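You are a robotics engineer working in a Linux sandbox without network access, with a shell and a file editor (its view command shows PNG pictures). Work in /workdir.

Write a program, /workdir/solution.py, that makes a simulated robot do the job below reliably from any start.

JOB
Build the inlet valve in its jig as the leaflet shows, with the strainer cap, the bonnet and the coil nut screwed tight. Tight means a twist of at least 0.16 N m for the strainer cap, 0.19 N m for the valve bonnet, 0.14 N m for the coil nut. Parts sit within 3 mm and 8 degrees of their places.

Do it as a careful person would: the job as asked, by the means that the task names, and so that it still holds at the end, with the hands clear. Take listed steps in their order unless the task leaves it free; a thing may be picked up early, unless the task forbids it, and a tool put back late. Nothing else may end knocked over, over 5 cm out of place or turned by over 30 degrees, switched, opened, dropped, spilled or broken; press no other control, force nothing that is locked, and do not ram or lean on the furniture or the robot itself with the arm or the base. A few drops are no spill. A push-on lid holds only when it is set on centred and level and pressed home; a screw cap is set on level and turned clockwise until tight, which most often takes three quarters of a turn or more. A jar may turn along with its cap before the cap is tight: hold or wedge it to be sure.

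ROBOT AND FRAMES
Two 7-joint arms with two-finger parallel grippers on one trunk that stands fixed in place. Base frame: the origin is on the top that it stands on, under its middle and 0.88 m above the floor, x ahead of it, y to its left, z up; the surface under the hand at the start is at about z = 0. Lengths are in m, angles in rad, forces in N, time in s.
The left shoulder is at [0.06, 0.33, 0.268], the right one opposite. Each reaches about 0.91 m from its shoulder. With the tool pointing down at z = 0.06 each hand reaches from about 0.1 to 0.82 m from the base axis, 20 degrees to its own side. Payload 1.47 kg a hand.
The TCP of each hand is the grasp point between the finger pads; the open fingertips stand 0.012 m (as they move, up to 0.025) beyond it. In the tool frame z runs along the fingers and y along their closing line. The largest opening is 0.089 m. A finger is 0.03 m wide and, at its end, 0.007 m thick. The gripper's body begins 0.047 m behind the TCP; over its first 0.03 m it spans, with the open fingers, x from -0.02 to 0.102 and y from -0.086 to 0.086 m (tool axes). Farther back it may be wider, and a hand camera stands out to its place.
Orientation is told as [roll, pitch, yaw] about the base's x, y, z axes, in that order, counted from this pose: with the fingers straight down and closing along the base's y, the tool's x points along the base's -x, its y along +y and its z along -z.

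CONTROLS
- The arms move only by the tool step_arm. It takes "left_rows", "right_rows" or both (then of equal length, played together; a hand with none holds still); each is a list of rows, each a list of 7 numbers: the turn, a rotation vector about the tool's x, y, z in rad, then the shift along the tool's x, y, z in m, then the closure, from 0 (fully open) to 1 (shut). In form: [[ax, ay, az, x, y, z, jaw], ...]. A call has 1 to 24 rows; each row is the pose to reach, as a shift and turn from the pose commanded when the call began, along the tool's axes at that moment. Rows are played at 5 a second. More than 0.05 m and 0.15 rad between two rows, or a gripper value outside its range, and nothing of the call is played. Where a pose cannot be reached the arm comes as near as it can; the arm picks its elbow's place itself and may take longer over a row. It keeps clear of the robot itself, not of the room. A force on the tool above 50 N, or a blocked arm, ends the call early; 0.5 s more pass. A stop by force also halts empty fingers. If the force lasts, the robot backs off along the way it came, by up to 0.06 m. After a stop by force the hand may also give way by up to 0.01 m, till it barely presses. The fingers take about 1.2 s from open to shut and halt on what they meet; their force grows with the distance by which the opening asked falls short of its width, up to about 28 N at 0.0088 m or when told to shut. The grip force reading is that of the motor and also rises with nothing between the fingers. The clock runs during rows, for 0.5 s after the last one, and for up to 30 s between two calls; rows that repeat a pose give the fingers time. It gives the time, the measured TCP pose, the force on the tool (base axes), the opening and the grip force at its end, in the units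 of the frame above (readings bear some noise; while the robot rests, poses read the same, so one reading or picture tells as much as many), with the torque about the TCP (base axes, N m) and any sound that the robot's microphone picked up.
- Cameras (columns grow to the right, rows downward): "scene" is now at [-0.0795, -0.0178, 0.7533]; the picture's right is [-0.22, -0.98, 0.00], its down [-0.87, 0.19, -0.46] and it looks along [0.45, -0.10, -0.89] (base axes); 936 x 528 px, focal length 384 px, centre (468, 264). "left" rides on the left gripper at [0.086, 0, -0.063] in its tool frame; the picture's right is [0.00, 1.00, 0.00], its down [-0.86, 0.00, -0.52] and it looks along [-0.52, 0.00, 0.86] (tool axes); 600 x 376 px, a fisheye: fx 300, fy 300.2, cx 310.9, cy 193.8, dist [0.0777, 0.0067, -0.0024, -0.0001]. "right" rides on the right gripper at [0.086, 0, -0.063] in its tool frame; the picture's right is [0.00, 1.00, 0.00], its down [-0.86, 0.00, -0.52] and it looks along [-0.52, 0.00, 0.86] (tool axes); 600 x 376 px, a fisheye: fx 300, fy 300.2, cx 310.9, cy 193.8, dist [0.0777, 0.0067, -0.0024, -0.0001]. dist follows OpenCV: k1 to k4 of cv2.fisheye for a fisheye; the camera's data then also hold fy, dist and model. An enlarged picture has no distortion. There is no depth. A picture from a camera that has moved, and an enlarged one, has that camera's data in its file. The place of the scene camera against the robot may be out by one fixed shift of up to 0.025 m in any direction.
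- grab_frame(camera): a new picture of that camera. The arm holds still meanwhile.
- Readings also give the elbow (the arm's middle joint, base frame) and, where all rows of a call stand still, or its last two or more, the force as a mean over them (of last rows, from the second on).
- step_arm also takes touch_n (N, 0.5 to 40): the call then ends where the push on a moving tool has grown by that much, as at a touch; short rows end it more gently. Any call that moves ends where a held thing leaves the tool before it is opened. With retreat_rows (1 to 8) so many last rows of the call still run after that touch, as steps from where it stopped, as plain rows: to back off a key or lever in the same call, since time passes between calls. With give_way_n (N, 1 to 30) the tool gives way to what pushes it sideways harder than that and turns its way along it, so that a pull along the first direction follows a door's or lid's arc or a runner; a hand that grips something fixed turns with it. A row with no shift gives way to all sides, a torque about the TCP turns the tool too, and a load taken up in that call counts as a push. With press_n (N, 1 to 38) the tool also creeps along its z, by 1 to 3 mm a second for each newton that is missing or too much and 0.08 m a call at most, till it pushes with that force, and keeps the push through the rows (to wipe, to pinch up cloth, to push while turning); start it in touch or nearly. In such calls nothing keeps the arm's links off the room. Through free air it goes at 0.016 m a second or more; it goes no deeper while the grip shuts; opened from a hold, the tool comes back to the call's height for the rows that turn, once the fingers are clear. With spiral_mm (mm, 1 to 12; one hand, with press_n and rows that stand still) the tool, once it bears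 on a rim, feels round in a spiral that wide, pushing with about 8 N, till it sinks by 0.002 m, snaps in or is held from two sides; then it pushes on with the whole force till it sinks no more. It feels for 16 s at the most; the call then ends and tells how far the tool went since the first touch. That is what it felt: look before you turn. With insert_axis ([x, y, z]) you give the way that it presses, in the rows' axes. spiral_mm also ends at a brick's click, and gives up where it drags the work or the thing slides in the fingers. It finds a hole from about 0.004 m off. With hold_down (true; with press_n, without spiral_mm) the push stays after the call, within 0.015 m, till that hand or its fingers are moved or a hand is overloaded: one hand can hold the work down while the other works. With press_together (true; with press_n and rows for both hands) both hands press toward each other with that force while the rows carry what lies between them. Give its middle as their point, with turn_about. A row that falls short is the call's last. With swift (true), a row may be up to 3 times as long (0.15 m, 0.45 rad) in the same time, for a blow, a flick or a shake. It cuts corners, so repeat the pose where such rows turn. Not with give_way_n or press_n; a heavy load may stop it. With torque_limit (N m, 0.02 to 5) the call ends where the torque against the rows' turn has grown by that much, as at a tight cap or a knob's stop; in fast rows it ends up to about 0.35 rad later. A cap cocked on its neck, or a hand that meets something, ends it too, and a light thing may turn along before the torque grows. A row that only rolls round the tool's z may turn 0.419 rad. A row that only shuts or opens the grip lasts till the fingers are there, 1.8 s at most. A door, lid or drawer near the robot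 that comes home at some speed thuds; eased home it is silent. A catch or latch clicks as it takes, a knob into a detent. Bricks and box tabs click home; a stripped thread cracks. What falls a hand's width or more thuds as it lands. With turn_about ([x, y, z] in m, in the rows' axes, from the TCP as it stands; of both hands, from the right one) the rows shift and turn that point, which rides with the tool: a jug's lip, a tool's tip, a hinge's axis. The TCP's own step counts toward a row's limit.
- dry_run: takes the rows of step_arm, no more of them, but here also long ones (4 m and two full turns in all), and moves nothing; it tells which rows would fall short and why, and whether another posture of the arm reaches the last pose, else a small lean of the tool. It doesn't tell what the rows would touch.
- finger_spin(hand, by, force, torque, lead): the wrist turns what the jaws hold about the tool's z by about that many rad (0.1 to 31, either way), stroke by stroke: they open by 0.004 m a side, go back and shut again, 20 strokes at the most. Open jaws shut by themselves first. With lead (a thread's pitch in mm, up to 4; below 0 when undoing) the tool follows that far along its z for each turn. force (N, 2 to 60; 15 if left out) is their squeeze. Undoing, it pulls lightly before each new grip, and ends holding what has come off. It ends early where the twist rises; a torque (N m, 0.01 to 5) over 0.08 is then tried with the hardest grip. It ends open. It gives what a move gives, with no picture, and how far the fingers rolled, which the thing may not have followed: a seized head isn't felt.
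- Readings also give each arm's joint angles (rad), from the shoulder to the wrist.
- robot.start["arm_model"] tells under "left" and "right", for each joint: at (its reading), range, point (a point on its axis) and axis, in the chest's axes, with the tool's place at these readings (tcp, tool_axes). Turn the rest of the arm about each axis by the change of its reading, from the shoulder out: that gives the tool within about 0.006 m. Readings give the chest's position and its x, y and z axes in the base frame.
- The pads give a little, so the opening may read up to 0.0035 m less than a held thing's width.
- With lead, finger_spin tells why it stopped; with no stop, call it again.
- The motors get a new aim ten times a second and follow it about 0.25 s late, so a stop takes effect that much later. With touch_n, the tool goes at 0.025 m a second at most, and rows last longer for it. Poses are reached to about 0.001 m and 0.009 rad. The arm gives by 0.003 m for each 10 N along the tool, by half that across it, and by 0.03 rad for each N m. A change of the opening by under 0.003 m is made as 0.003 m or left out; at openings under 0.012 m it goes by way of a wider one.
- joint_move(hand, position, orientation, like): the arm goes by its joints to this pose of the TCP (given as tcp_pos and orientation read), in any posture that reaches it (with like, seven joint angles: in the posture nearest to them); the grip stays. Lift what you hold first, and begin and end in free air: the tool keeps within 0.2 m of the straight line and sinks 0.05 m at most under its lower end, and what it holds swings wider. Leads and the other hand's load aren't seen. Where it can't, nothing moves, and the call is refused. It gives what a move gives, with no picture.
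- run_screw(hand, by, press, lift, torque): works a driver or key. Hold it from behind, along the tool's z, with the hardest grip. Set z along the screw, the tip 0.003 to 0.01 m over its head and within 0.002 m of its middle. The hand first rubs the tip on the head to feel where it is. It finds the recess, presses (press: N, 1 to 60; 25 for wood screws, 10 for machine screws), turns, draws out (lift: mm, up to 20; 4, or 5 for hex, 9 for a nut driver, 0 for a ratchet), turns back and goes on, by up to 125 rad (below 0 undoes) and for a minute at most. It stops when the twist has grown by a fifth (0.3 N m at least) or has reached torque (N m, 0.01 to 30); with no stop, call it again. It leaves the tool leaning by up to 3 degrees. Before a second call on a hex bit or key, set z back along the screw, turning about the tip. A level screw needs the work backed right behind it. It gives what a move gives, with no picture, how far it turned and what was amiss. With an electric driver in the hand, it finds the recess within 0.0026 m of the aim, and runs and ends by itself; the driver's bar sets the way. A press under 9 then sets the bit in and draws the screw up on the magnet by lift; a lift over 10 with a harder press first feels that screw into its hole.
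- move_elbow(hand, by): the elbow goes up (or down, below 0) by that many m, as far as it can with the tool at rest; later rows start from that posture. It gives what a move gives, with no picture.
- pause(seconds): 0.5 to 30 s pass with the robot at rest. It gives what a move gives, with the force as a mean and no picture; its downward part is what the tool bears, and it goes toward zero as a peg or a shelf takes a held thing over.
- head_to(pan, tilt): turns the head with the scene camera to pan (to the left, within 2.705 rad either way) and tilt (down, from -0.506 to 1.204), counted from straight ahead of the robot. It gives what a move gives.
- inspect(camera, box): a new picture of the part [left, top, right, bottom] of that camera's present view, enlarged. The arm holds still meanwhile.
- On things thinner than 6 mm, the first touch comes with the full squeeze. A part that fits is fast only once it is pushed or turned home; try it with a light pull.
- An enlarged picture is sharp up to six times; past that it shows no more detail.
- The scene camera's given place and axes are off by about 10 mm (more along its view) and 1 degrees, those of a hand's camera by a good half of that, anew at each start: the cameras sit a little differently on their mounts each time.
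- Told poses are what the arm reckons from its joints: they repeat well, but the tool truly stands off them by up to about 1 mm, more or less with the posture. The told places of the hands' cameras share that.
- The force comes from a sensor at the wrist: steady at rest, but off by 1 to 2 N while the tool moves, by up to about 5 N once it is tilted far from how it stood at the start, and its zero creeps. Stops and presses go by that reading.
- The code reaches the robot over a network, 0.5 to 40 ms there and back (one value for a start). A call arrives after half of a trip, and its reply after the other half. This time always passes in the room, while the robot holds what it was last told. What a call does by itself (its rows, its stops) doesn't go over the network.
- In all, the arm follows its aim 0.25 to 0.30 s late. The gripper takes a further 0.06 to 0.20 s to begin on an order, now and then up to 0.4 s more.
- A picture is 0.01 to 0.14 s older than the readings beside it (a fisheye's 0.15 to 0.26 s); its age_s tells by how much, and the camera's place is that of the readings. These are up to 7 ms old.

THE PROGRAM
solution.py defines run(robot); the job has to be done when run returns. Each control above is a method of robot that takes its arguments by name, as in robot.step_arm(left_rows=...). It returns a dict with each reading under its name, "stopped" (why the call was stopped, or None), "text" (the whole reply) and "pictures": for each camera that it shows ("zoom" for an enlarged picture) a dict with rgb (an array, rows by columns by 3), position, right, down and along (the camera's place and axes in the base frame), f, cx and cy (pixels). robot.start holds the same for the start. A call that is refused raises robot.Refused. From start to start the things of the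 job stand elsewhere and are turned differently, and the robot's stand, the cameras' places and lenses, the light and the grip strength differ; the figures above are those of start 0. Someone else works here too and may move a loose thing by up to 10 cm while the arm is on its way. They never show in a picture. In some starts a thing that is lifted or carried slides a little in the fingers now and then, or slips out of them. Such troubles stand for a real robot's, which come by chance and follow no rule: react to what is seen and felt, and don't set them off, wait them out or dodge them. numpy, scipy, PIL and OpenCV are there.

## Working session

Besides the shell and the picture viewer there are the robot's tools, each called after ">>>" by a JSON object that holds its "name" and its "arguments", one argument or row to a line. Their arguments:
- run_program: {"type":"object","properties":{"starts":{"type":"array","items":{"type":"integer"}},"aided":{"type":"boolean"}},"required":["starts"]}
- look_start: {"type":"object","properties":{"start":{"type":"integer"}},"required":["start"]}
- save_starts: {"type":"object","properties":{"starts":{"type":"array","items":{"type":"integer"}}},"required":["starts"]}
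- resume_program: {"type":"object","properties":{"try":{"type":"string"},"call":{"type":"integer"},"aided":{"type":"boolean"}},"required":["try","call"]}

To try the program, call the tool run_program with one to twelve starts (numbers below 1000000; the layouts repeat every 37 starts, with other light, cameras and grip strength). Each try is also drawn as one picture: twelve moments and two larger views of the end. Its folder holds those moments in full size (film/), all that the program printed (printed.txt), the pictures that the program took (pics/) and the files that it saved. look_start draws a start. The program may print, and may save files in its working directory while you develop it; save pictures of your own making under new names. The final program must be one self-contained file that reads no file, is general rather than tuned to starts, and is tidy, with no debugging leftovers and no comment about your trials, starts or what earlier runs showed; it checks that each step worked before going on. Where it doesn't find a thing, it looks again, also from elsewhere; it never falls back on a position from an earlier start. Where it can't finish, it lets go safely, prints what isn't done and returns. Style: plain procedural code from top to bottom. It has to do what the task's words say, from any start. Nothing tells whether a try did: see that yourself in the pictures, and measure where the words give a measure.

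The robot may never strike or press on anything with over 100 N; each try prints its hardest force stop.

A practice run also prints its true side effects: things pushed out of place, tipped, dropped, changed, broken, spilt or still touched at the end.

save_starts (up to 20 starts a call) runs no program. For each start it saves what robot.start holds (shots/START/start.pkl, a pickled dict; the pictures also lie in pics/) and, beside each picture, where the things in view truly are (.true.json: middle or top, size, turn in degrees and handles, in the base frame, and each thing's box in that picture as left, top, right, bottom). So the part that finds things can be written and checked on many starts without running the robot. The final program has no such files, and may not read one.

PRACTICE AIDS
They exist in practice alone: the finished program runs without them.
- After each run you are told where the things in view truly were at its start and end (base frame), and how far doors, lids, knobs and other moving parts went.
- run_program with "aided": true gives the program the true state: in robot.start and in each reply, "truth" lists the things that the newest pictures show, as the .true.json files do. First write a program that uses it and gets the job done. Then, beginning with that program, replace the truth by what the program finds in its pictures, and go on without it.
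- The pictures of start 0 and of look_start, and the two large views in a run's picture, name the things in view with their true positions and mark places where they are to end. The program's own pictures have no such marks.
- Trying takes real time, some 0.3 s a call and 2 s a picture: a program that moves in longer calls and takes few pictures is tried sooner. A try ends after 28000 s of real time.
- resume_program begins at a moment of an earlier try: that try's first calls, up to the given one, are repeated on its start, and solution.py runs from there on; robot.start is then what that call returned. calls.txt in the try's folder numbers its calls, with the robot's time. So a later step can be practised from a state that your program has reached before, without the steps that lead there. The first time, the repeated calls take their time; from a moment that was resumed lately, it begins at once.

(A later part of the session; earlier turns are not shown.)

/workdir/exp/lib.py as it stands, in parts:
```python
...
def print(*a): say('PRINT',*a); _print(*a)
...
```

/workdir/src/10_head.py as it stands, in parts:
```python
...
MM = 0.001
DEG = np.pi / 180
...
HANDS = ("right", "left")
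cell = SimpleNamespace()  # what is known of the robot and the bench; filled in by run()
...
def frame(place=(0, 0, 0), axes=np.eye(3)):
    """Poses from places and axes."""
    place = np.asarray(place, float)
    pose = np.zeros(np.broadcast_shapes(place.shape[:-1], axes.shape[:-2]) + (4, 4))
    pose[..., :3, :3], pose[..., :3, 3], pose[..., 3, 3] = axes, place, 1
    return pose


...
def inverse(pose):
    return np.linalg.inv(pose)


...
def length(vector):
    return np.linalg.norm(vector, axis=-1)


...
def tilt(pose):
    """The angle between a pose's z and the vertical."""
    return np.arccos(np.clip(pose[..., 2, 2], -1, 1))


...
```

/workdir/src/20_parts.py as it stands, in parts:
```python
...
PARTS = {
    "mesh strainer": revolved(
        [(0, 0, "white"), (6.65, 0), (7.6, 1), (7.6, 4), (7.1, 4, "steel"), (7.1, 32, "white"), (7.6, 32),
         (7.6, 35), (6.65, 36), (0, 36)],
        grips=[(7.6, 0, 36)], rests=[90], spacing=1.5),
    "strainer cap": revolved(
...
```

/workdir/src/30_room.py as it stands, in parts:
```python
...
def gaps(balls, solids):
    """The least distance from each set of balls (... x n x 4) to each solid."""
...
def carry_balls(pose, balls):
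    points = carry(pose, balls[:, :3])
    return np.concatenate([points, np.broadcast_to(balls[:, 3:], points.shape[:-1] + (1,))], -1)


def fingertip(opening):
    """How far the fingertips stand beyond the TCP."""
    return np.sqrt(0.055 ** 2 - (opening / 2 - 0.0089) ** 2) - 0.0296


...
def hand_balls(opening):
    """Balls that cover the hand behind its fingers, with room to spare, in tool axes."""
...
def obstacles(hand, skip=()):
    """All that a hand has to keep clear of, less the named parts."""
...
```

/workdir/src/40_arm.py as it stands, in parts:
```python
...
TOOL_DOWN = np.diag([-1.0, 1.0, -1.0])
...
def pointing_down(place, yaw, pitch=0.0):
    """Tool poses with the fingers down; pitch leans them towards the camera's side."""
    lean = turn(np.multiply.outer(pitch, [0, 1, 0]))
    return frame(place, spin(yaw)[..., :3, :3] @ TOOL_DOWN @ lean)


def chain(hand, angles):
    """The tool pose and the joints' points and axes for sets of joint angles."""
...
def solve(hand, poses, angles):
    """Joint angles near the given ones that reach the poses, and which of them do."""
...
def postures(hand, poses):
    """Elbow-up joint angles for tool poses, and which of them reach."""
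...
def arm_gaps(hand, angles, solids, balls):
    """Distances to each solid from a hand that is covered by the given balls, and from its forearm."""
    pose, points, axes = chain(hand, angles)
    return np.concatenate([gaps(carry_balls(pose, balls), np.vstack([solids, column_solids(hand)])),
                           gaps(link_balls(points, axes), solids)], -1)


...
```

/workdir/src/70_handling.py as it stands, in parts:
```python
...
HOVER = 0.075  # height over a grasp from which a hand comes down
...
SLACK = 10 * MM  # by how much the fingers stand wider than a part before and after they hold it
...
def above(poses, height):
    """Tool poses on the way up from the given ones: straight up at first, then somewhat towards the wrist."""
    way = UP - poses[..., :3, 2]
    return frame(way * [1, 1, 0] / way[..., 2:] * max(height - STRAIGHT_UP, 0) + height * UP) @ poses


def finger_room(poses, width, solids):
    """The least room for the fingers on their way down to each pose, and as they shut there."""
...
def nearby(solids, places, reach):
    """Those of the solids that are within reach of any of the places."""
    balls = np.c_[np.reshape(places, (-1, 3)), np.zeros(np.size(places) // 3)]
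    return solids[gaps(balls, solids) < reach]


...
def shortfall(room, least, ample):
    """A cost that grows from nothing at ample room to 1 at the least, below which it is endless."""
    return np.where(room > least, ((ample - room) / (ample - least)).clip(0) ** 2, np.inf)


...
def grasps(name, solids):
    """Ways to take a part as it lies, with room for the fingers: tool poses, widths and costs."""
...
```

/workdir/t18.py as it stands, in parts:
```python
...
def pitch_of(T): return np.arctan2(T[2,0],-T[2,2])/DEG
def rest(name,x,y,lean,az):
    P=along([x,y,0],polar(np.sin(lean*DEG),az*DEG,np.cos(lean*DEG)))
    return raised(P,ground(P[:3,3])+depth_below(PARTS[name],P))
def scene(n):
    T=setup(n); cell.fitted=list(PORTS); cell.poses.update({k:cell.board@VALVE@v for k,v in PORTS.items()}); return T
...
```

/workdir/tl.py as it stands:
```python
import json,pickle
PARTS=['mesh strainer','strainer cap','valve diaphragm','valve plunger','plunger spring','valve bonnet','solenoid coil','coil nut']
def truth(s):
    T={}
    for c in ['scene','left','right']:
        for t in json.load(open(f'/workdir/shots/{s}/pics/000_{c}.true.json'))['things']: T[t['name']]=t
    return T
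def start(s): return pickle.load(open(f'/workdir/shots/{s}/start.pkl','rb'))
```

```bash
cd /workdir && cat src/80_assembly.py exp/lib.py; cat t18.py; cat rep.py sub.py dev.py
```

```text
# ---------------------------------------------------------------- building the valve

# In the leaflet's order: what each part goes onto, the height of its foot over the foot of that and the
# height of the fingertips over its own foot (mm), and the twist (N m) that it has to be screwed to.
STEPS = {
    "mesh strainer": ("small port", 10, 27.5, 0),
    "strainer cap": ("small port", 28, 8, 0.16),
    "valve diaphragm": ("large port", 24, 13.5, 0),
    "valve plunger": ("valve diaphragm", 4, 20, 0),
    "plunger spring": ("valve plunger", 34, 4, 0),
    "valve bonnet": ("large port", 28.5, 9, 0.19),
    "solenoid coil": ("valve bonnet", 22, 16, 0),
    "coil nut": ("valve bonnet", 58.5, 4, 0.14),
}
LEAD = 1.5  # of the threads, in mm
THREAD = 9 * MM  # a part that is to be screwed on comes to rest at most so far above its seat
EITHER_WAY_UP = ("mesh strainer", "plunger spring")


def seat(name):
    """The pose in which a part belongs; the coil's terminals point away from the robot."""
    base, height = STEPS[name][:2]
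    middle = cell.poses[base][:3, 3] + (height * MM - PARTS[base].half + PARTS[name].half) * UP
    return frame(middle, cell.poses["large port"][:3, :3])


def top_grasps(name):
    """Ways to take an upright part from straight above that also suit its seat; the best first."""
    part, pose = PARTS[name], cell.poses[name]
    tips = STEPS[name][2] * MM - part.half
    width = 2 * max(radius for radius, _, high in part.grips if high > tips)
    tools = pointing_down(pose[:3, 3] + (tips + fingertip(width)) * UP, np.arange(32) * 11.25 * DEG)
    found = []
    for hand in HANDS:
        solids = obstacles(hand, [name])
        costs = shortfall(finger_room(tools, width, list(solids) + around(name, pose, width)), 1.3 * MM, 3.5 * MM)
        costs = costs + shortfall(arm_room(hand, tools, width, solids), 3 * MM, 30 * MM) + 0.2 * (hand != cell.hand)
        if part.marks:
            costs = costs + shortfall(arm_room(hand, seat(name) @ inverse(pose) @ tools, width, solids), 3 * MM, 15 * MM)
        costs = costs + 0.03 * length(postures(hand, tools)[0] - joints(hand))
        found += [SimpleNamespace(hand=hand, grasp=grasp, width=width, cost=cost)
                  for grasp, cost in zip(tools, costs) if cost < np.inf]
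    return sorted(found, key=lambda move: move.cost)


def upright_tilts(name):
    return [0, np.pi] if name in EITHER_WAY_UP else [0]


def next_move(name):
    """The best move that stands a part up, or else one that lays it where it can be stood up from; and its tilts."""
    pose, lying, tried = cell.poses[name], PARTS[name].rests[:1], []
    options = [(move.cost, move, upright_tilts(name)) for move in moves(name, upright_tilts(name))[:1]]
    if not options or options[0][0] > 2.2:
        for move in moves(name, lying):
            if len(tried) < 10 and all(move.rest[:3, 2] @ rest[:3, 2] < 0.8 or length(move.rest[:3, 3] - rest[:3, 3]) > 0.15
                                       for rest in tried):
                tried.append(move.rest)
                cell.poses[name] = move.rest
                options += [(move.cost + 0.3 + onward.cost, move, lying) for onward in moves(name, upright_tilts(name))[:1]]
        cell.poses[name] = pose
    if not options:
        raise Trouble(f"there is no room to stand the {name} up")
    return min(options, key=lambda option: option[0])[1:]


def make_ready(name):
    """Stands a part upright where a hand can take it from above, if need be by way of its side; gives that grasp."""
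    for _ in range(4):
        if name in EITHER_WAY_UP and tilt(cell.poses[name]) > 90 * DEG:
            cell.poses[name] = cell.poses[name] @ frame(axes=turn([np.pi, 0, 0]))
        ready = top_grasps(name) if tilt(cell.poses[name]) < 4 * DEG else []
        if ready:
            return ready[0]
        move, leans = next_move(name)
        pick(name, move)
        set_down(leans, move.rest)
        find(name)
    raise Trouble(f"the {name} doesn't stay upright")


def insert(name):
    """Brings the part in the hand beside its seat, looks at the seat and lowers the part into it, or onto its thread."""
    held, part, (base, _, _, twist) = cell.held, PARTS[name], STEPS[name]
    hand, top = held.hand, max(cell.poses[other][2, 3] + PARTS[other].half for other in cell.fitted)
    lift = max(max(top + 0.02, 0.075) - seat(name)[2, 3] + part.half, 0.04)
    turns = spin(np.zeros(1) if part.marks else COMPASS)
    if go_to_best(hand, raised(seat(name) @ turns @ inverse(held.pose), lift) @ frame([-0.04, 0, 0]), 0) is None:
        raise Trouble(f"the {hand} arm finds no clear way to the valve")
    if not glance(hand, base):
        raise Trouble(f"the {base} isn't in sight")
    aim = frame(seat(name)[:3, 3], cell.aim[hand][:3, :3])
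    stopped = glide(hand, raised(aim @ frame(-held.pose[:3, 3]), lift))
    has_slid()
    goal, allowed = aim @ frame(-held.pose[:3, 3]), 2 * MM + THREAD * (twist > 0)
    if stopped or tilt(goal @ held.pose) > 3 * DEG:
        raise Trouble(f"the {name} has swung in the fingers")
    if lower(hand, goal) > allowed and holding():
        play(hand, np.array([cell.aim[hand]] * 3), press_n=8, spiral_mm=3)
    if tool(hand)[2, 3] - goal[2, 3] > allowed or not holding():
        raise Trouble(f"the {name} doesn't go down into its seat")


def screw_on(name):
    """Turns the part in the hand clockwise till it takes twice the twist asked for; it is let go."""
    held, rolled = cell.held, 0
    hand, start = held.hand, tool(held.hand)[2, 3]
    cell.held, cell.poses[name] = None, tool(hand) @ held.pose
    while rolled < 60:
        reply = order("finger_spin", hand=hand, by=15, force=25, torque=2 * STEPS[name][3], lead=LEAD)
        cell.aim[hand], cell.closure[hand] = tool(hand), 1 - opening(hand) / 0.089
        rolled += reply["fingers rolled"]
        if reply["stopped"]:
            break
        place = np.r_[seat(name)[:2, 3], max(start - rolled * LEAD * MM / (2 * np.pi), start - 5 * MM)]
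        glide(hand, pointing_down(place, np.arctan2(-cell.aim[hand][1, 0], -cell.aim[hand][0, 0])))
    rise(hand)
    if "rose to the torque" not in (reply["stopped"] or ""):
        raise Trouble(f"the {name} doesn't come tight")


def fit_seated(name, shots):
    """The pose near its seat in which pictures show a part, and its score."""
    part = PARTS[name]
    for shot in shots:
        shot.screens = [(PARTS[other], cell.poses[other]) for other in cell.fitted]
    poses = np.array([raised(seat(name), height * MM) for height in range(0, 13, 2)])
    for pixel in (part.size / 30, part.size / 60):
        views = [study(shot, pixel) for shot in shots]
        poses = np.concatenate([slide(part, pose[None], views, 4)[0] for pose in poses])
    poses = refine(part, poses, views, leeway(1 * MM, [1 * DEG, 1 * DEG, 3 * DEG]))
    pose = poses[scored(part, poses, views).argmax()]
    pose = turned_to_marks(part, pose, views) if part.marks else pose
    poses = refine(part, pose[None], views, leeway(1 * MM, [1 * DEG, 1 * DEG, 3 * DEG]))
    return poses[0], scored(part, poses, views)[0]


def is_seated(name):
    """Looks at a part's seat from several sides; tells whether the part sits in it."""
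    part, goal = PARTS[name], seat(name)
    cell.poses[name] = goal
    pose, score = fit_seated(name, list(look_round(goal[:3, 3], 1.5 * part.size + 0.015, 3)))
    error = inverse(goal) @ pose
    swing = length(turn_vector(error[:3, :3])) if part.marks else tilt(error)
    seated = score > 0.6 and length(error[:3, 3]) < 2.5 * MM and swing < 6 * DEG
    cell.poses[name] = frame(np.r_[pose[:2, 3], goal[2, 3]], goal[:3, :3]) if seated else pose
    return seated


def recover():
    """Gets the hand free and up after a trouble."""
    hand, held = cell.hand, cell.held
    if holding() and (tool(hand) @ held.pose)[2, 3] < 0.085:
        rise(hand)
    if holding():
        has_slid()
        set_down(upright_tilts(held.name), tool(hand) @ held.pose)
        return
    if held:
        below = (tool(hand) @ held.pose)[:3, 3] * [1, 1, 0] + (BOARD_TOP + PARTS[held.name].half) * UP
        cell.held, cell.poses[held.name] = None, frame(below)
    set_fingers(hand, opening(hand) + SLACK)
    if tool(hand)[2, 3] < 0.11:
        rise(hand)


def fit(name):
    """Does one step of the leaflet."""
    for attempt in range(6):
        try:
            if attempt:
                recover()
            if attempt or tilt(cell.poses[name]) > 4 * DEG:
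                find(name)
            pick(name, make_ready(name))
            insert(name)
            if STEPS[name][3]:
                screw_on(name)
            else:
                release()
            if not is_seated(name):
                raise Trouble(f"the {name} doesn't sit right")
            cell.fitted.append(name)
            return
        except Trouble as trouble:
            print(f"{name}: {trouble}")
    raise Trouble(f"the {name} doesn't go in")


def find_parts():
    """Looks over the bench and measures how each loose part lies."""
    tiles, board = survey(0), raised(cell.board, BOARD_TOP)[None]
    for pixel in (2 * MM, 1 * MM):
        board = refine(BOARD, board, [study(tile, pixel) for tile in tiles], leeway([0.02, 0.02, FIXED], [FIXED, FIXED, 0.1]))
    cell.board = raised(board[0], -board[0, 2, 3])
    for name in PLAINEST_FIRST:
        find(name, tiles)


def begin(robot):
    cell.robot, cell.reading, cell.hand, cell.held = robot, robot.start, "left", None
    cell.board, cell.leaflet, cell.poses, cell.fitted = None, None, {}, list(PORTS)
    cell.aim = {hand: tool(hand) for hand in HANDS}
    cell.parked = {hand: joints(hand) for hand in HANDS}
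    cell.closure = dict.fromkeys(HANDS, 0.0)
    cell.mount = dict.fromkeys(HANDS, CAMERA)
    cell.wood = dict.fromkeys(HANDS, np.array([0.16, -0.32, 4.9]))


def run(robot):
    begin(robot)
    try:
        find_bench()
        find_parts()
        for name in STEPS:
            fit(name)
    except (Trouble, robot.Refused) as trouble:
        print(f"Stopped: {trouble}. Not fitted: {', '.join(name for name in STEPS if name not in cell.fitted)}.")
        recover()
    for hand in HANDS:
        park(hand)
import pickle, time, base64, zlib, traceback
SHOTS=[]; TT={}; TAG=['']; CK={}
np.set_printoptions(suppress=True,linewidth=170,precision=4)
LOG=[]
def say(*a): LOG.append(f"[{cell.reading['t']:6.1f}] "+' '.join(map(str,a)))
_print=print
def print(*a): say('PRINT',*a); _print(*a)
def desc(P): return f"({P[0,3]*1e3:.1f},{P[1,3]*1e3:.1f},{P[2,3]*1e3:.1f}) tilt {tilt(P)/DEG:.1f} az {np.arctan2(P[1,2],P[0,2])/DEG:.0f}"
def pitch_of(T): return np.arctan2(T[2,0],-T[2,2])/DEG
_photo=photograph
def photograph(hand,target,radius):
    s=_photo(hand,target,radius)
    SHOTS.append(SimpleNamespace(**{**vars(s),'rgb':cv2.imencode('.jpg',s.rgb,[1,97,cv2.IMWRITE_JPEG_SAMPLING_FACTOR,cv2.IMWRITE_JPEG_SAMPLING_FACTOR_444])[1],'views':{},'tag':TAG[0],'target':np.array(target),'width':opening(hand),
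        't':cell.reading['t'],'held':cell.held and SimpleNamespace(**vars(cell.held)),'poses':dict(cell.poses),'fitted':list(cell.fitted),'truth':dict(TT)}))
    return s
_order=order
def order(control,**k):
    r=_order(control,**k)
    tr=r.get('truth') or []
    for t in (tr['things'] if isinstance(tr,dict) else tr): TT[t['name']]=t
    odd=[x for x in r if x not in KEYS and not any(w in x for w in('mean force','joints allow','times; it has','stopped in row'))]
    h=k.get('hand') or ('left' if 'left_rows' in k else 'right' if 'right_rows' in k else cell.hand)
    st=r.get('stopped')
    if st or odd or control=='finger_spin' or 'press_n' in k:
        say('   ',control,{a:b for a,b in k.items() if 'rows' not in a and a not in('like','position','orientation','hand')},'->',st and st.replace("the force on the tool changed by as much as was asked; the commanded pose now lies on the row's line, as far along as the tool got",'TOUCH'),{x:r[x] for x in odd if x not in str(st)} or '','xyz',(tool(h)[:3,3]*1e3).round(1),'F',r.get(h+'_contact_force'),'T',r.get(h+'_wrist_torque'),'w %.1f'%(opening(h)*1e3))
    if VERBOSE and control in VERBOSE: say(r['text'])
    return r
VERBOSE=[]
KEYS={'stopped','text','t','chest position','chest axes','head pan, tilt','pictures','arm_model','truth'}|{h+'_'+k for h in HANDS for k in('tcp_pos','orientation','contact_force','wrist_torque','grip_width','gripper_force','joint angles','elbow')}
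def wrap(fn,before=None,after=None):
    f=globals()[fn]
    def g(*a,**k):
        if before: before(*a,**k)
        r=f(*a,**k)
        if after: after(r,*a,**k)
        return r
    globals()[fn]=g
def checkpoint(name):
    st={k:v for k,v in vars(cell).items() if k!='robot'}
    st['reading']={k:v for k,v in cell.reading.items() if k not in('pictures','text')}
    s=cell.robot.start
    start={'arm_model':s['arm_model'],'chest position':s['chest position'],'pictures':{h:{**s['pictures'][h],'rgb':np.zeros(s['pictures'][h]['rgb'].shape[:2]+(0,))} for h in HANDS}}
    CK[name+'@%.1f'%cell.reading['t']]=pickle.dumps((st,start))
def save():
    open('log.txt','w').write('\n'.join(LOG)+'\n')
    pickle.dump(SHOTS,open('shots.pkl','wb')); pickle.dump(TT,open('truth.pkl','wb')); pickle.dump(CK,open('ck.pkl','wb'))
    pickle.dump((cell.board,cell.leaflet,cell.mount,cell.wood,cell.poses),open('cal.pkl','wb'))
def tagged(t): TAG[0]=t
def err(name):
    if name in TT and name in cell.poses: return 'truth '+str(np.array(TT[name]['centre'])*1e3)+' tilt '+str(TT[name]['tilt'])
    return ''
wrap('find_bench',lambda: tagged('bench'))
wrap('survey',lambda s: (tagged('tile'),say('survey',s)))
wrap('measure',lambda n,p: tagged('m:'+n),lambda r,n,p: say('measure',n,desc(cell.poses[n]) if r else ('NOT at',p),err(n)))
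wrap('fit',lambda n: (CUR.__setitem__(0,n),checkpoint(n),say('=====',n)))
wrap('pick',lambda n,m: (tagged('p:'+n),say('pick',m.hand,n,'pitch %.0f w %.1f cost %.2f'%(pitch_of(m.grasp),m.width*1e3,m.cost))),lambda r,n,m: say('  picked w %.1f grip %.1f'%(opening(m.hand)*1e3,cell.reading[m.hand+'_gripper_force']),'held',cell.held.pose[:3,3]*1e3,'F',cell.reading[m.hand+'_contact_force']))
wrap('set_down',lambda l,n: (tagged('s:'+cell.held.name),say('set_down',desc(n))))
wrap('release',lambda: say('  release pitch %.0f'%pitch_of(tool(cell.hand)),desc(tool(cell.hand)@cell.held.pose)))
wrap('is_seated',lambda n: tagged('c:'+n))
def seatsay(r,n,shots):
    d=inverse(seat(n))@r[0]
    say('  seated? d',(r[0][:3,3]-seat(n)[:3,3]).round(4)*1e3,'tilt %.1f yaw %.1f score %.2f'%(tilt(d)/DEG,np.arctan2(d[1,0],d[0,0])/DEG,r[1]),err(n),TT.get(n,{}).get('yaw'))
wrap('fit_seated',None,seatsay)
def heldsay(r,shot,held):
    d=r[1][:3,3]-r[0][:3,3]; a=turn_vector(r[1][:3,:3]@held.pose[:3,:3].T)[1]/DEG
    say('  in hand dx %.1f dz %.1f swing %.1f score %.2f %.2f'%(d[0]*1e3,d[2]*1e3,a,r[2],r[3]),'SLID' if r[3]>r[2]+0.12 else '')
wrap('fit_held',None,heldsay)
wrap('insert',lambda n: (checkpoint('insert '+n),tagged('i:'+n)))
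wrap('lower',None,lambda r,*a,**k: say('  lowered, above goal by %.1f'%(r*1e3)))
wrap('screw_on',lambda n: checkpoint('screw '+n))
wrap('recover',lambda: checkpoint('recover '+CUR[0]))
CUR=['']
_sight=sight
def sight(name,shot,*a):
    P=cell.poses[name]; r=_sight(name,shot,*a)
    say('  sight',name,r,'moved',(cell.poses[name]-P)[:3,3]*1e3,err(name)); return r
class Proxy:
    def __init__(s,robot,start): s._r=robot; s.start={**robot.start,**start}
    def __getattr__(s,k): return getattr(s._r,k)
def restore(robot):
    st,start=pickle.loads(zlib.decompress(base64.b64decode(RESUME[1])))
    vars(cell).update(st); cell.robot=Proxy(robot,start)
RESUME=None
_run=run
def run(robot):
    t0=time.time()
    try:
        if RESUME: restore(robot); resumed(RESUME[0])
        else: _run(robot)
    except Exception: say(traceback.format_exc()); _print('EXC',traceback.format_exc().strip().split('\n')[-1])
    finally:
        save(); print('real',round(time.time()-t0),'cpu',round(time.process_time()),'MB',__import__('resource').getrusage(0).ru_maxrss//1024)
def resumed(key):
    name=key.split('@')[0]; names=list(STEPS)
    if name not in STEPS:
        what,name=name.split(' ',1)
        first=names.index(name); CUR[0]=name
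        if what=='recover': recover(); find(name)
        else:
            if what=='insert': insert(name)
            screw_on(name) if STEPS[name][3] else release()
            is_seated(name); cell.fitted.append(name); first+=1
    else: first=names.index(name)
    for name in names[first:]: fit(name)
    for hand in HANDS: park(hand)
from dev import *
def pitch_of(T): return np.arctan2(T[2,0],-T[2,2])/DEG
def rest(name,x,y,lean,az):
    P=along([x,y,0],polar(np.sin(lean*DEG),az*DEG,np.cos(lean*DEG)))
    return raised(P,ground(P[:3,3])+depth_below(PARTS[name],P))
def scene(n):
    T=setup(n); cell.fitted=list(PORTS); cell.poses.update({k:cell.board@VALVE@v for k,v in PORTS.items()}); return T
def why(name):
    P=cell.poses[name]; sol=obstacles('right',[name])
    tools,widths,costs=grasps(name,sol); print(name,P[:3,3],'grasps',len(tools))
    if not len(tools): return
    held=inverse(tools)@P; sc=settings(name,held,widths,upright_tilts(name))[1]; sl=settings(name,held,widths,PARTS[name].rests[:1])[1]
    key=np.c_[tools[:,:3,2],tools[:,:3,0],widths].round(2)+0.0; o=(costs+np.minimum(sc,5)).argsort(); o=o[np.unique(key[o],axis=0,return_index=True)[1]]
    for w in np.unique(widths):
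      for sgn in (1,-1):
        k=[i for i in o if widths[i]==w and np.sign(tools[i,:3,1]@np.cross(UP,P[:3,2]))==sgn]; k.sort(key=lambda i:pitch_of(tools[i]))
        if not k: continue
        s=f' w{w*1e3:.0f} s{sgn:+d} '
        for h in HANDS:
            solids=obstacles(h,[name]); r=arm_room(h,tools[k],w,solids)
            q,ok=postures(h,tools[k]); g=arm_gaps(h,q,solids,hand_balls(w+SLACK))
            print(s,h[0],' '.join(f"{pitch_of(tools[i]):.0f}{'U' if sc[i]<9 else 'L' if sl[i]<9 else '-'}:"+(f"{x*1e3:.0f}" if x>0.002 else 'ik' if not a else f"#{gg.argmin()%(len(solids)+2)}{'f' if gg.argmin()>len(solids)+1 else ''}") for i,x,a,gg in zip(k,r,ok,g)))
if __name__=='__main__':
    for n,name,x,y,lean,az in [(6,'valve bonnet',.198,-.306,113,-82),(7,'valve bonnet',.4055,-.33,113,4),(7,'mesh strainer',.41,.148,90,58),(23,'plunger spring',.2186,-.369,90,None),(35,'plunger spring',.312,-.388,90,None)]:
        T=scene(n)
        for r in pickle.load(open('fits.pkl','rb')):
            if int(r[0][9:])%37==n and r[1]==name: az=np.arctan2(r[2][1,2],r[2][0,2])/DEG; print('fit az',az,tilt(r[2])/DEG)
        cell.poses[name]=rest(name,x,y,lean,az); why(name)
"""python3 rep.py RUNPREFIX [seat|spin|hand|trouble N M]"""
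import sys,glob,re
pre,what=sys.argv[1:3]
for f in sorted(glob.glob(f'runs/{pre}*/log.txt')):
    L=open(f).read().split('\n'); tag=f.split('/')[1][9:]
    if what=='seat':
        print(tag,*[re.sub(r'\s+',' ',re.search(r'd \[(.*?)\] tilt (\S+) yaw (\S+) score (\S+)',l).expand(r'[\1] \2 \4|')) for l in L if 'seated?' in l])
    if what=='spin':
        print(tag,*[ (('T' if 'rose to' in l else 'x' if '-> None' not in l else '.')+re.search(r"rolled': (\S+?)[,}]",l).group(1)) for l in L if 'finger_spin' in l])
    if what=='low':
        print(tag,*[l.split()[-1] for l in L if 'lowered' in l])
    if what=='hand':
        print(tag,*[l[9:].replace('in hand','').strip()+'|' for l in L if 'in hand' in l and (float(l.split('score')[1].split()[1])-float(l.split('score')[1].split()[0])>0.06)])
    if what=='trouble':
        a,b=map(int,sys.argv[3:5]); last=-9
        for i,l in enumerate(L):
            if 'PRINT' in l and 'real' not in l:
                if i-last>b: print('--',tag)
                for k in range(max(i-a,last+b+1),min(i+b+1,len(L))): print(re.sub(r' +',' ',L[k]).replace('; the commanded pose is now the measured one','')[:210])
                last=i
def sub(f,a,b):
    import glob
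    f=glob.glob(f'/workdir/src/{f}*.py')[0] if f[0].isdigit() else f
    s=open(f).read(); assert s.count(a)==1,(f,a,s.count(a)); open(f,'w').write(s.replace(a,b))
def redef(f,name,new):
    import glob,re
    f=glob.glob(f'/workdir/src/{f}*.py')[0]; s=open(f).read(); a=s.index(f'def {name}(')
    m=re.search(r'\n\n\n(?=\S)',s[a:]); b=a+m.start()+1 if m else len(s)
    open(f,'w').write(s[:a]+new.strip('\n')+'\n'+s[b:])
import glob,pickle,sys,json,time
from types import SimpleNamespace as NS
for f in sorted(glob.glob('/workdir/src/*.py')): exec(compile(open(f).read(),f,'exec'),globals())
from mont import mont
np.set_printoptions(suppress=True,linewidth=170,precision=4)
def loadshots(run):
    out=[]
    for s in pickle.load(open(f'/workdir/runs/{run}/shots.pkl','rb')):
        if isinstance(s,dict):
            s=NS(hand=s['hand'],tool=s['tcp'],rgb=s['rgb'],focal=s['f'],centre=np.array([s['cx'],s['cy']]),range=length((s['tcp']@CAMERA)[:3,3]-s['target']),tag=s['tag'],target=s['target'])
        if s.rgb.ndim<3: s.rgb=cv2.imdecode(s.rgb,1)
        s.screens=[]; out.append(s)
    return out
def overlay(shot,items,col=(255,0,255),im=None):
    v=NS(pose=shot.tool@cell.mount[shot.hand],focal=shot.focal,centre=shot.centre,screens=[])
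    im=shot.rgb[...,::-1].copy() if im is None else im
    for part,pose in items:
        P,W,seen=outline(part,pose,v)
        for u in project(v,P)[seen]: cv2.circle(im,tuple(np.round(u*8).astype(int)),9,col,-1,cv2.LINE_AA,3)
    return im
cell.mount={h:CAMERA for h in HANDS}; cell.wood={h:np.zeros(3) for h in HANDS}
import tl
class Fake:
    Refused=RuntimeError
    def __init__(s,n):
        s.start=tl.start(n); s.r={k:v for k,v in s.start.items() if k!='pictures'}; s.log=[]
    def setq(s,h,q):
        T=chain(h,np.array(q))[0]; s.r=dict(s.r); s.r[h+'_joint angles']=list(q); s.r[h+'_tcp_pos']=T[:3,3]
        s.r[h+'_orientation']=Rotation.from_matrix(T[:3,:3]@TOOL_DOWN).as_euler('xyz'); s.r['stopped']=None; return s.r
    def joint_move(s,hand,position,like,orientation): s.log.append((hand,np.round(like,2))); return s.setq(hand,like)
    def pause(s,seconds): return s.r
def setup(n):
    cell.robot=Fake(n); cell.reading=cell.robot.r; cell.held=None; cell.poses={}
    cell.aim={h:tool(h) for h in HANDS}; cell.closure={h:0. for h in HANDS}; cell.fitted=[]; cell.hand='right'
    cell.parked={h:postures(h,pointing_down(PARKING[h],0.,0.3))[0] for h in HANDS}
    T=tl.truth(n); cell.board=frame([0.3,-0.17 if n%37 in(16,20,28,32) else -0.12,0]); cell.leaflet=frame([0.5,cell.board[1,3],0])
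    if 'valve leaflet' in T:
        L=T['valve leaflet']; cell.leaflet=frame([*L['centre'][:2],0])@spin((L['yaw']+90)*DEG)@frame([-L['size'][1]/2,0,0])
    return T
def put(h,p,yaw,pitch=0):
    q,ok=postures(h,pointing_down(p,yaw,pitch)); assert ok; cell.reading=cell.robot.setq(h,q); cell.aim[h]=tool(h)
NAMES=list(PARTS)[:8]
def useRun(run):
    b,l,m,w,p=pickle.load(open(f'/workdir/runs/{run}/cal.pkl','rb'))
    n=int(run.split('start')[1]); setup(n%37)
    cell.board,cell.leaflet,cell.mount,cell.wood,cell.poses=b,l,m,w,dict(p)
    return loadshots(run),tl.truth(n%37)
def useRun2(run):
    S,T=useRun(run); T=pickle.load(open(f'/workdir/runs/{run}/truth.pkl','rb'))
    tiles=[s for s in S if s.tag=='tile']; b=raised(cell.board,BOARD_TOP)
    for px in (2*MM,1*MM): b=refine(BOARD,b[None],[study(s,px) for s in tiles],leeway([0.02,0.02,FIXED],[FIXED,FIXED,0.1]))[0]
    cell.board=raised(b,-b[2,3]); return S,T
def crop(s,part,pose,n=220,c=None):
    v=study(s,1e-5); c=pose[:3,3] if c is None else c; u=project(v,c); h=int(1.25*size(part)/v.pixel)+4
    im=cv2.resize(cv2.getRectSubPix(s.rgb[...,::-1].copy(),(2*h,2*h),tuple(map(float,u))),(n,n),interpolation=cv2.INTER_AREA if 2*h>n else cv2.INTER_CUBIC)
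    Q,W,seen=outline(part,pose,v)
    for q in ((project(v,Q)[seen]-u)/h+1)*n/2-0.5: cv2.circle(im,tuple(np.round(q*8).astype(int)),6,(255,0,255),-1,cv2.LINE_AA,3)
    return im
R14=[f'014_start{r}' for r in (77,81,82,84,88,90,91,97,98,99,105,109)]
def size(p): return p.size
```

```bash
cd /workdir && time python3 t18.py 2>&1 | cut -c1-260; python3 - <<'E'
import tl,numpy as np
s=tl.start(0)
print(np.round(s['arm_model']['right']['range'],2).tolist())
print(np.round(s['arm_model']['right']['point'],3).tolist())
E
cat t16.py | head -30
```

```text
valve bonnet [ 0.198  -0.306   0.0291] grasps 5772
 w18 s+1  r -30L:ik -25L:ik -20L:ik -15L:ik -10L:ik -5L:ik 0L:ik 5L:ik 10L:ik 15L:ik 20L:ik 25L:ik 30L:ik 35L:ik 40L:#12 45U:#12 50U:#12 55U:ik 60U:ik 65U:ik 70U:ik
 w18 s+1  l -30L:#21 -25L:#21 -20L:ik -15L:ik -10L:ik -5L:ik 0L:ik 5L:ik 10L:ik 15L:ik 20L:ik 25L:ik 30L:ik 35L:ik 40L:ik 45U:ik 50U:ik 55U:ik 60U:ik 65U:ik 70U:ik
 w18 s-1  r -45U:#12 -40U:#12 -35U:ik -30U:ik -25U:ik -20U:ik -15U:ik -10U:ik -5L:ik 0L:ik 5L:ik 10L:ik 15L:ik 20L:ik 25L:ik 30L:ik
 w18 s-1  l -45U:ik -40U:ik -35U:ik -30U:ik -25U:ik -20U:ik -15U:ik -10U:ik -5L:#23f 0L:#23f 5L:#23 10L:#23 15L:#21 20L:#21 25L:#21 30L:#21
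 w50 s+1  r -45-:#0 -40-:#0 -35L:ik -30L:ik -25L:ik -20L:ik -15L:ik -10L:ik -5L:ik 0L:ik 5L:ik 10L:ik 15L:ik 20L:ik 25L:ik 30L:ik 35L:ik 40L:ik 45L:#31 50L:#12 55U:ik 60U:ik 65U:ik 70U:ik
 w50 s+1  l -45-:ik -40-:ik -35L:ik -30L:#20 -25L:#20 -20L:ik -15L:ik -10L:ik -5L:ik 0L:ik 5L:ik 10L:ik 15L:ik 20L:ik 25L:ik 30L:ik 35L:ik 40L:ik 45L:ik 50L:ik 55U:ik 60U:ik 65U:ik 70U:ik
 w50 s-1  r -45U:#12 -40U:ik -35U:ik -30U:ik -25U:ik -20L:ik -15L:ik -10L:ik -5L:ik 0L:ik 5L:ik 10L:ik 15L:ik 20L:ik 25L:ik 30L:ik 35L:ik 40L:8 45L:12 50L:#31 55L:ik 60L:ik 65L:ik 70-:ik
 w50 s-1  l -45U:ik -40U:ik -35U:ik -30U:ik -25U:ik -20L:ik -15L:#23f -10L:#23f -5L:#23f 0L:#23 5L:#23 10L:#21 15L:#21 20L:#20 25L:#20 30L:#20 35L:#20 40L:8 45L:12 50L:14 55L:17 60L:15 65L:#2f 70-:#2f
fit az -175.44300252032306 112.99999998863991
valve bonnet [ 0.4055 -0.33    0.0291] grasps 5831
 w18 s+1  r -30L:#6f -25L:#6f -20L:#6f -15L:#6f -10L:#6f -5L:#6f 0L:#6f 5L:#6f 10L:#8f 15L:5 20L:4 25L:ik 30L:ik 35L:ik 40L:ik 45U:ik 50U:ik 55U:ik 60U:ik 65U:ik 70U:ik
 w18 s+1  l -30L:ik -25L:ik -20L:ik -15L:ik -10L:ik -5L:ik 0L:ik 5L:ik 10L:ik 15L:#6 20L:4 25L:#6 30L:#6 35L:#22f 40L:#22f 45U:#21 50U:#21 55U:#21 60U:#21f 65U:#21f 70U:#21f
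 w18 s-1  r -45U:ik -40U:ik -35U:ik -30U:ik -25U:ik -20U:ik -15U:#6 -10U:ik -5L:ik 0L:ik 5L:ik 10L:ik 15L:ik 20L:ik 25L:ik 30L:ik
 w18 s-1  l -45U:#21 -40U:#0 -35U:#0 -30U:#6 -25U:#6 -20U:4 -15U:5 -10U:ik -5L:ik 0L:ik 5L:ik 10L:ik 15L:ik 20L:ik 25L:ik 30L:ik
 w50 s+1  r -45-:#6f -40-:#6f -35L:#6f -30L:#6f -25L:#6f -20L:#6f -15L:#6f -10L:#6f -5L:#6f 0L:#6f 5L:#6f 10L:#6f 15L:#6f 20L:4 25L:3 30L:#6 35L:#10 40L:ik 45L:#8f 50L:#8f 55U:ik 60U:ik 65U:ik 70U:ik
 w50 s+1  l -45-:ik -40-:ik -35L:ik -30L:ik -25L:ik -20L:ik -15L:ik -10L:ik -5L:ik 0L:ik 5L:ik 10L:ik 15L:ik 20L:#6 25L:3 30L:3 35L:3 40L:#10 45L:#10 50L:#21 55U:#21 60U:#21 65U:#22f 70U:#22f
 w50 s-1  r -45U:ik -40U:ik -35U:ik -30U:ik -25U:ik -20L:#6 -15L:#6f -10L:ik -5L:ik 0L:ik 5L:ik 10L:ik 15L:ik 20L:ik 25L:ik 30L:ik 35L:ik 40L:ik 45L:ik 50L:ik 55L:ik 60L:ik 65L:ik 70-:ik
 w50 s-1  l -45U:#0 -40U:#0 -35U:#6 -30U:#6 -25U:#6 -20L:#6 -15L:ik -10L:ik -5L:ik 0L:ik 5L:ik 10L:ik 15L:ik 20L:ik 25L:ik 30L:ik 35L:ik 40L:ik 45L:ik 50L:ik 55L:ik 60L:ik 65L:ik 70-:ik
fit az 58.3350218266198 90.0000000023701
mesh strainer [0.41   0.148  0.0076] grasps 0
fit az -78.04293216878128 89.99999999468213
plunger spring [ 0.2186 -0.369   0.0059] grasps 18
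 w12 s+1  r -20L:ik -15L:ik -10L:ik -5L:ik 0L:ik 5L:ik
 w12 s+1  l -20L:ik -15L:ik -10L:ik -5L:ik 0L:ik 5L:ik
 w12 s-1  r -5L:ik 0L:ik 5L:ik 10L:ik 15L:ik 20L:ik
 w12 s-1  l -5L:ik 0L:ik 5L:#21f 10L:#21f 15L:#21f 20L:#21f
fit az 91.60043169369797 89.99999996188247
plunger spring [ 0.312  -0.388   0.0059] grasps 32
 w12 s+1  r -25L:#8 -10L:#8 -5L:#6 0L:#6 5L:#6 50L:13 60L:#0 65U:ik 70U:ik
 w12 s+1  l -25L:ik -10L:ik -5L:ik 0L:ik 5L:ik 50L:13 60L:7 65U:#0 70U:#0
 w12 s-1  r -5L:#6 0L:#6 5L:#6 10L:#8 25L:#8
 w12 s-1  l -5L:ik 0L:ik 5L:ik 10L:ik 25L:ik
[[-3.05, 3.05], [-2.02, 2.06], [-3.05, 3.05], [-0.05, 3.16], [-3.05, 3.05], [-1.66, 3.11], [-3.05, 3.05]]
[[0.06, -0.33, 0.0], [0.06, -0.33, 0.0], [-0.015, -0.172, 0.235], [0.004, -0.21, 0.266], [0.155, -0.526, 0.242], [0.155, -0.526, 0.242], [0.187, -0.595, 0.145]]
from dev import *
rng=np.random.default_rng(0)
for n in list(range(37))+list(range(1110,1151)):
    setup(n); cell.parked={h:joints(h) for h in HANDS}
    true=cell.board.copy(); lf=cell.leaflet; sol=np.array(room_solids()); h='right'; q=joints(h)
    g0=arm_gaps(h,q,sol,padded_hand(WIDEST))
    cell.board=frame(np.r_[rng.normal(0,0.006,2),0])@true@spin(rng.normal(0,0.01)); cell.leaflet=None
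    cell.parked['left']=postures('left',pointing_down(PARKING['left'],0.,0.3))[0]
    t=time.time()
    try:
        ease_away(h); k=len(cell.robot.log); ge=arm_gaps(h,joints(h),sol,padded_hand(WIDEST)).min(); park(h)
    except Trouble as e: print(n,'FAIL',e); continue
    gs=[]
    for _,q1 in cell.robot.log:
        gs.append(arm_gaps(h,np.linspace(q,q1,30),sol,padded_hand(WIDEST)).min()); q=q1
    if min(gs[k:])<0.012 or min(gs)<min(g0.min()-0.002,0.015): print(n,'start %.0f @%d/%d eased %.0f'%(g0.min()*1e3,g0.argmin(),len(sol),ge*1e3),k,(np.array(gs)*1e3).round(),'%.1fs'%(time.time()-t))
real	0m5.505s
user	0m4.757s
sys	0m0.527s
```

```bash
cd /workdir && cat > t19.py <<'E'
from t18 import *
T=scene(23)
m=cell.robot.start['arm_model']['right']
p0=chain('right',np.zeros(7)); print(p0[1].round(3)); print(p0[2].round(2)); print(p0[0])
for x in (0.32,0.28,0.25,0.22,0.2):
    P=pointing_down([x,-0.369,0.03],np.array([-78,102])*DEG)
    q,ok=postures('right',P); print(x,q.round(2),ok, length(chain('right',q)[0][:,:3,3]-P[:,:3,3]))
E
python3 t19.py
```

```text
[[ 0.06  -0.33   0.268]
 [ 0.06  -0.33   0.268]
 [ 0.06  -0.33   0.561]
 [ 0.112 -0.33   0.561]
 [ 0.035 -0.33   0.903]
 [ 0.035 -0.33   0.903]
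 [-0.041 -0.33   1.   ]]
[[ 0.  0.  1.]
 [-0.  1.  0.]
 [ 0. -0.  1.]
 [ 0.  1.  0.]
 [ 0.  0.  1.]
 [ 0.  1.  0.]
 [ 0. -0.  1.]]
[[-1.      0.0001  0.0001 -0.0411]
 [-0.0001 -1.     -0.     -0.3299]
 [ 0.0001 -0.      1.      1.1501]
 [ 0.      0.      0.      1.    ]]
0.32 [[-0.15 -0.22 -0.    2.98 -0.    0.38 -1.93]
 [-0.15 -0.22 -0.    2.98 -0.    0.38  1.21]] [ True  True] [0. 0.]
0.28 [[-0.18 -0.39  0.    3.08 -0.    0.42 -1.96]
 [-0.18 -0.39  0.    3.08 -0.    0.42  1.19]] [False False] [0.0201 0.0201]
0.25 [[-0.2  -0.62  0.    3.08 -0.    0.53 -1.98]
 [-0.2  -0.62  0.    3.08 -0.    0.53  1.16]] [False False] [0.0868 0.0867]
0.22 [[-0.24 -1.45  0.    3.08 -0.    1.16 -2.02]
 [-0.24 -1.45  0.    3.08 -0.    1.16  1.12]] [False False] [0.1852 0.1851]
0.2 [[-0.27 -1.94  0.    3.08 -0.    1.69 -2.05]
 [-0.27 -1.94  0.    3.08 -0.    1.69  1.09]] [False False] [0.184  0.1841]
```

```bash
cd /workdir && cat > t20.py <<'E'
from t18 import *
rng=np.random.default_rng(0)
def brute(name,extra=None):
    P=cell.poses[name]; sol=obstacles('right',[name])
    tools,widths,costs=grasps(name,sol)
    if extra is not None: tools,widths,costs=extra
    print(name,P[:3,3],'grasps',len(tools))
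    if not len(tools): return
    key=np.c_[tools[:,:3,2],tools[:,:3,0],widths].round(2)+0.0; o=costs.argsort(); o=o[np.unique(key[o],axis=0,return_index=True)[1]]
    out=[]
    for h in HANDS:
        solids=obstacles(h,[name])
        for i in o:
            w=widths[i]
            if gaps(carry_balls(tools[i],hand_balls(w+SLACK)),solids).min()<0.002: continue
            q0=postures(h,tools[i])[0]
            seeds=np.array([q0]*40)+rng.normal(0,1,(40,7))*[0.7,0.3,0.9,0.2,1.5,0.5,1.5]; seeds[:,3]=2.5; seeds[:,1]=seeds[:,1].clip(-0.6,0.8)
            seeds=seeds.clip(-2.9,2.9)
            q,ok=solve(h,np.array([tools[i]]*40),seeds)
            if not ok.any(): continue
            q=q[ok]; r=arm_gaps(h,q,solids,hand_balls(w+SLACK)).min(-1)
            q2,ok=solve(h,np.array([above(tools[i],HOVER)]*len(q)),q); r=np.minimum(r,arm_gaps(h,q2,solids,hand_balls(w+SLACK)).min(-1))-(~ok)
            b=(r.clip(max=0.02)-0.002*np.abs(q[:,[2,4]]).sum(-1)).argmax()
            if r[b]>0.002: out.append((r[b],h,w,pitch_of(tools[i]),costs[i],q[b]))
    print(len(out))
    for r,h,w,p,c,q in sorted(out,key=lambda x:x[4]+shortfall(x[0],0.002,0.015)+0.1*abs(x[5][4]))[:6]: print('  room %.0f %s w%.0f pitch %.0f cost %.2f'%(r*1e3,h,w*1e3,p,c),q.round(2))
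def endgrips(name):
    P=cell.poses[name]; part=PARTS[name]; w=2*part.half
    yaws=np.arctan2(P[1,2],P[0,2])+np.array([0.5,-0.5])*np.pi
    tools=pointing_down(P[:3,3],*np.meshgrid(yaws,np.arange(-45,71,5)*DEG)).reshape(-1,1,4,4)
    st=np.stack(np.meshgrid(np.arange(-12,13,3)*MM,0,np.arange(1,20,1.5)*MM-fingertip(w)),-1).reshape(-1,3)
    tools=(tools@frame(st)).reshape(-1,4,4)
    c=shortfall(finger_room(tools,w,nearby(obstacles('right',[name]),P[:3,3],0.09)),1.3*MM,3.5*MM)+0.3*tilt(tools@frame(axes=TOOL_DOWN))+10*length((inverse(tools)@P)[:,:3,3])
    return tools[c<9],np.full((c<9).sum(),w),c[c<9]
if __name__=='__main__':
  for n,name,x,y,lean,az in [(6,'valve bonnet',.198,-.306,113,-82),(7,'valve bonnet',.4055,-.33,113,-175),(7,'mesh strainer',.41,.148,90,58),(23,'plunger spring',.2186,-.369,90,-78),(35,'plunger spring',.312,-.388,90,92)]:
    T=scene(n); cell.poses[name]=rest(name,x,y,lean,az); print('L',n); brute(name)
    if lean==90: brute(name,endgrips(name))
E
time python3 t20.py
```

```text
L 6
valve bonnet [ 0.198  -0.306   0.0291] grasps 5772
18
  room 14 left w50 pitch 50 cost 0.46 [ 1.3   0.72  0.    2.14 -0.18 -0.6   0.06]
  room 12 left w50 pitch 45 cost 0.43 [ 1.22  0.68  0.11  2.13 -0.09 -0.45 -0.05]
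  room 17 left w50 pitch 55 cost 0.49 [ 1.3   0.78 -0.    2.15 -0.16 -0.75  0.04]
  room 14 right w50 pitch 50 cost 0.46 [ 1.05 -0.08 -0.01  2.93 -0.55  1.12  2.94]
  room 19 left w50 pitch 60 cost 0.52 [ 1.27  0.84  0.04  2.15 -0.13 -0.88 -0.01]
  room 17 right w50 pitch 55 cost 0.49 [ 1.48  0.04 -0.38  2.86 -0.53  1.15  2.97]
L 7
valve bonnet [ 0.4055 -0.33    0.0291] grasps 5828
57
  room 21 right w50 pitch 10 cost 0.23 [ 1.38  0.51 -1.34  2.46  0.66  0.87  2.57]
  room 12 right w50 pitch 5 cost 0.20 [ 1.44  0.39 -1.37  2.55  0.61  0.7   2.61]
  room 11 right w50 pitch -5 cost 0.20 [ 1.42  0.36 -1.36  2.55  0.57  0.68 -0.5 ]
  room 24 right w50 pitch -10 cost 0.23 [ 1.48  1.35 -1.58  2.38  1.26  1.52 -0.96]
  room 22 right w50 pitch -25 cost 0.32 [ 1.02  0.53 -1.03  2.23  0.44  1.13 -0.42]
  room 20 right w50 pitch -30 cost 0.35 [ 0.5   0.39 -0.5   2.16  0.15  1.17 -0.19]
L 7
mesh strainer [0.41   0.148  0.0076] grasps 0
mesh strainer [0.41   0.148  0.0076] grasps 0
L 23
plunger spring [ 0.2186 -0.369   0.0059] grasps 18
0
plunger spring [ 0.2186 -0.369   0.0059] grasps 0
L 35
plunger spring [ 0.312  -0.388   0.0059] grasps 34
4
  room 13 left w12 pitch 50 cost 1.95 [ 0.74  1.08  0.59  1.62 -0.   -0.22 -0.69]
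  room 13 right w12 pitch 50 cost 1.95 [ 0.41  0.1   0.    2.78 -1.02  0.99  2.85]
  room 7 left w12 pitch 60 cost 1.88 [ 0.46  1.53  1.3   1.55  0.68 -0.49 -2.02]
  room 7 right w12 pitch 60 cost 1.88 [ 0.57  0.26 -0.05  2.7  -0.99  1.13  2.95]
plunger spring [ 0.312  -0.388   0.0059] grasps 0
real	0m10.251s
user	0m10.007s
sys	0m0.348s
```

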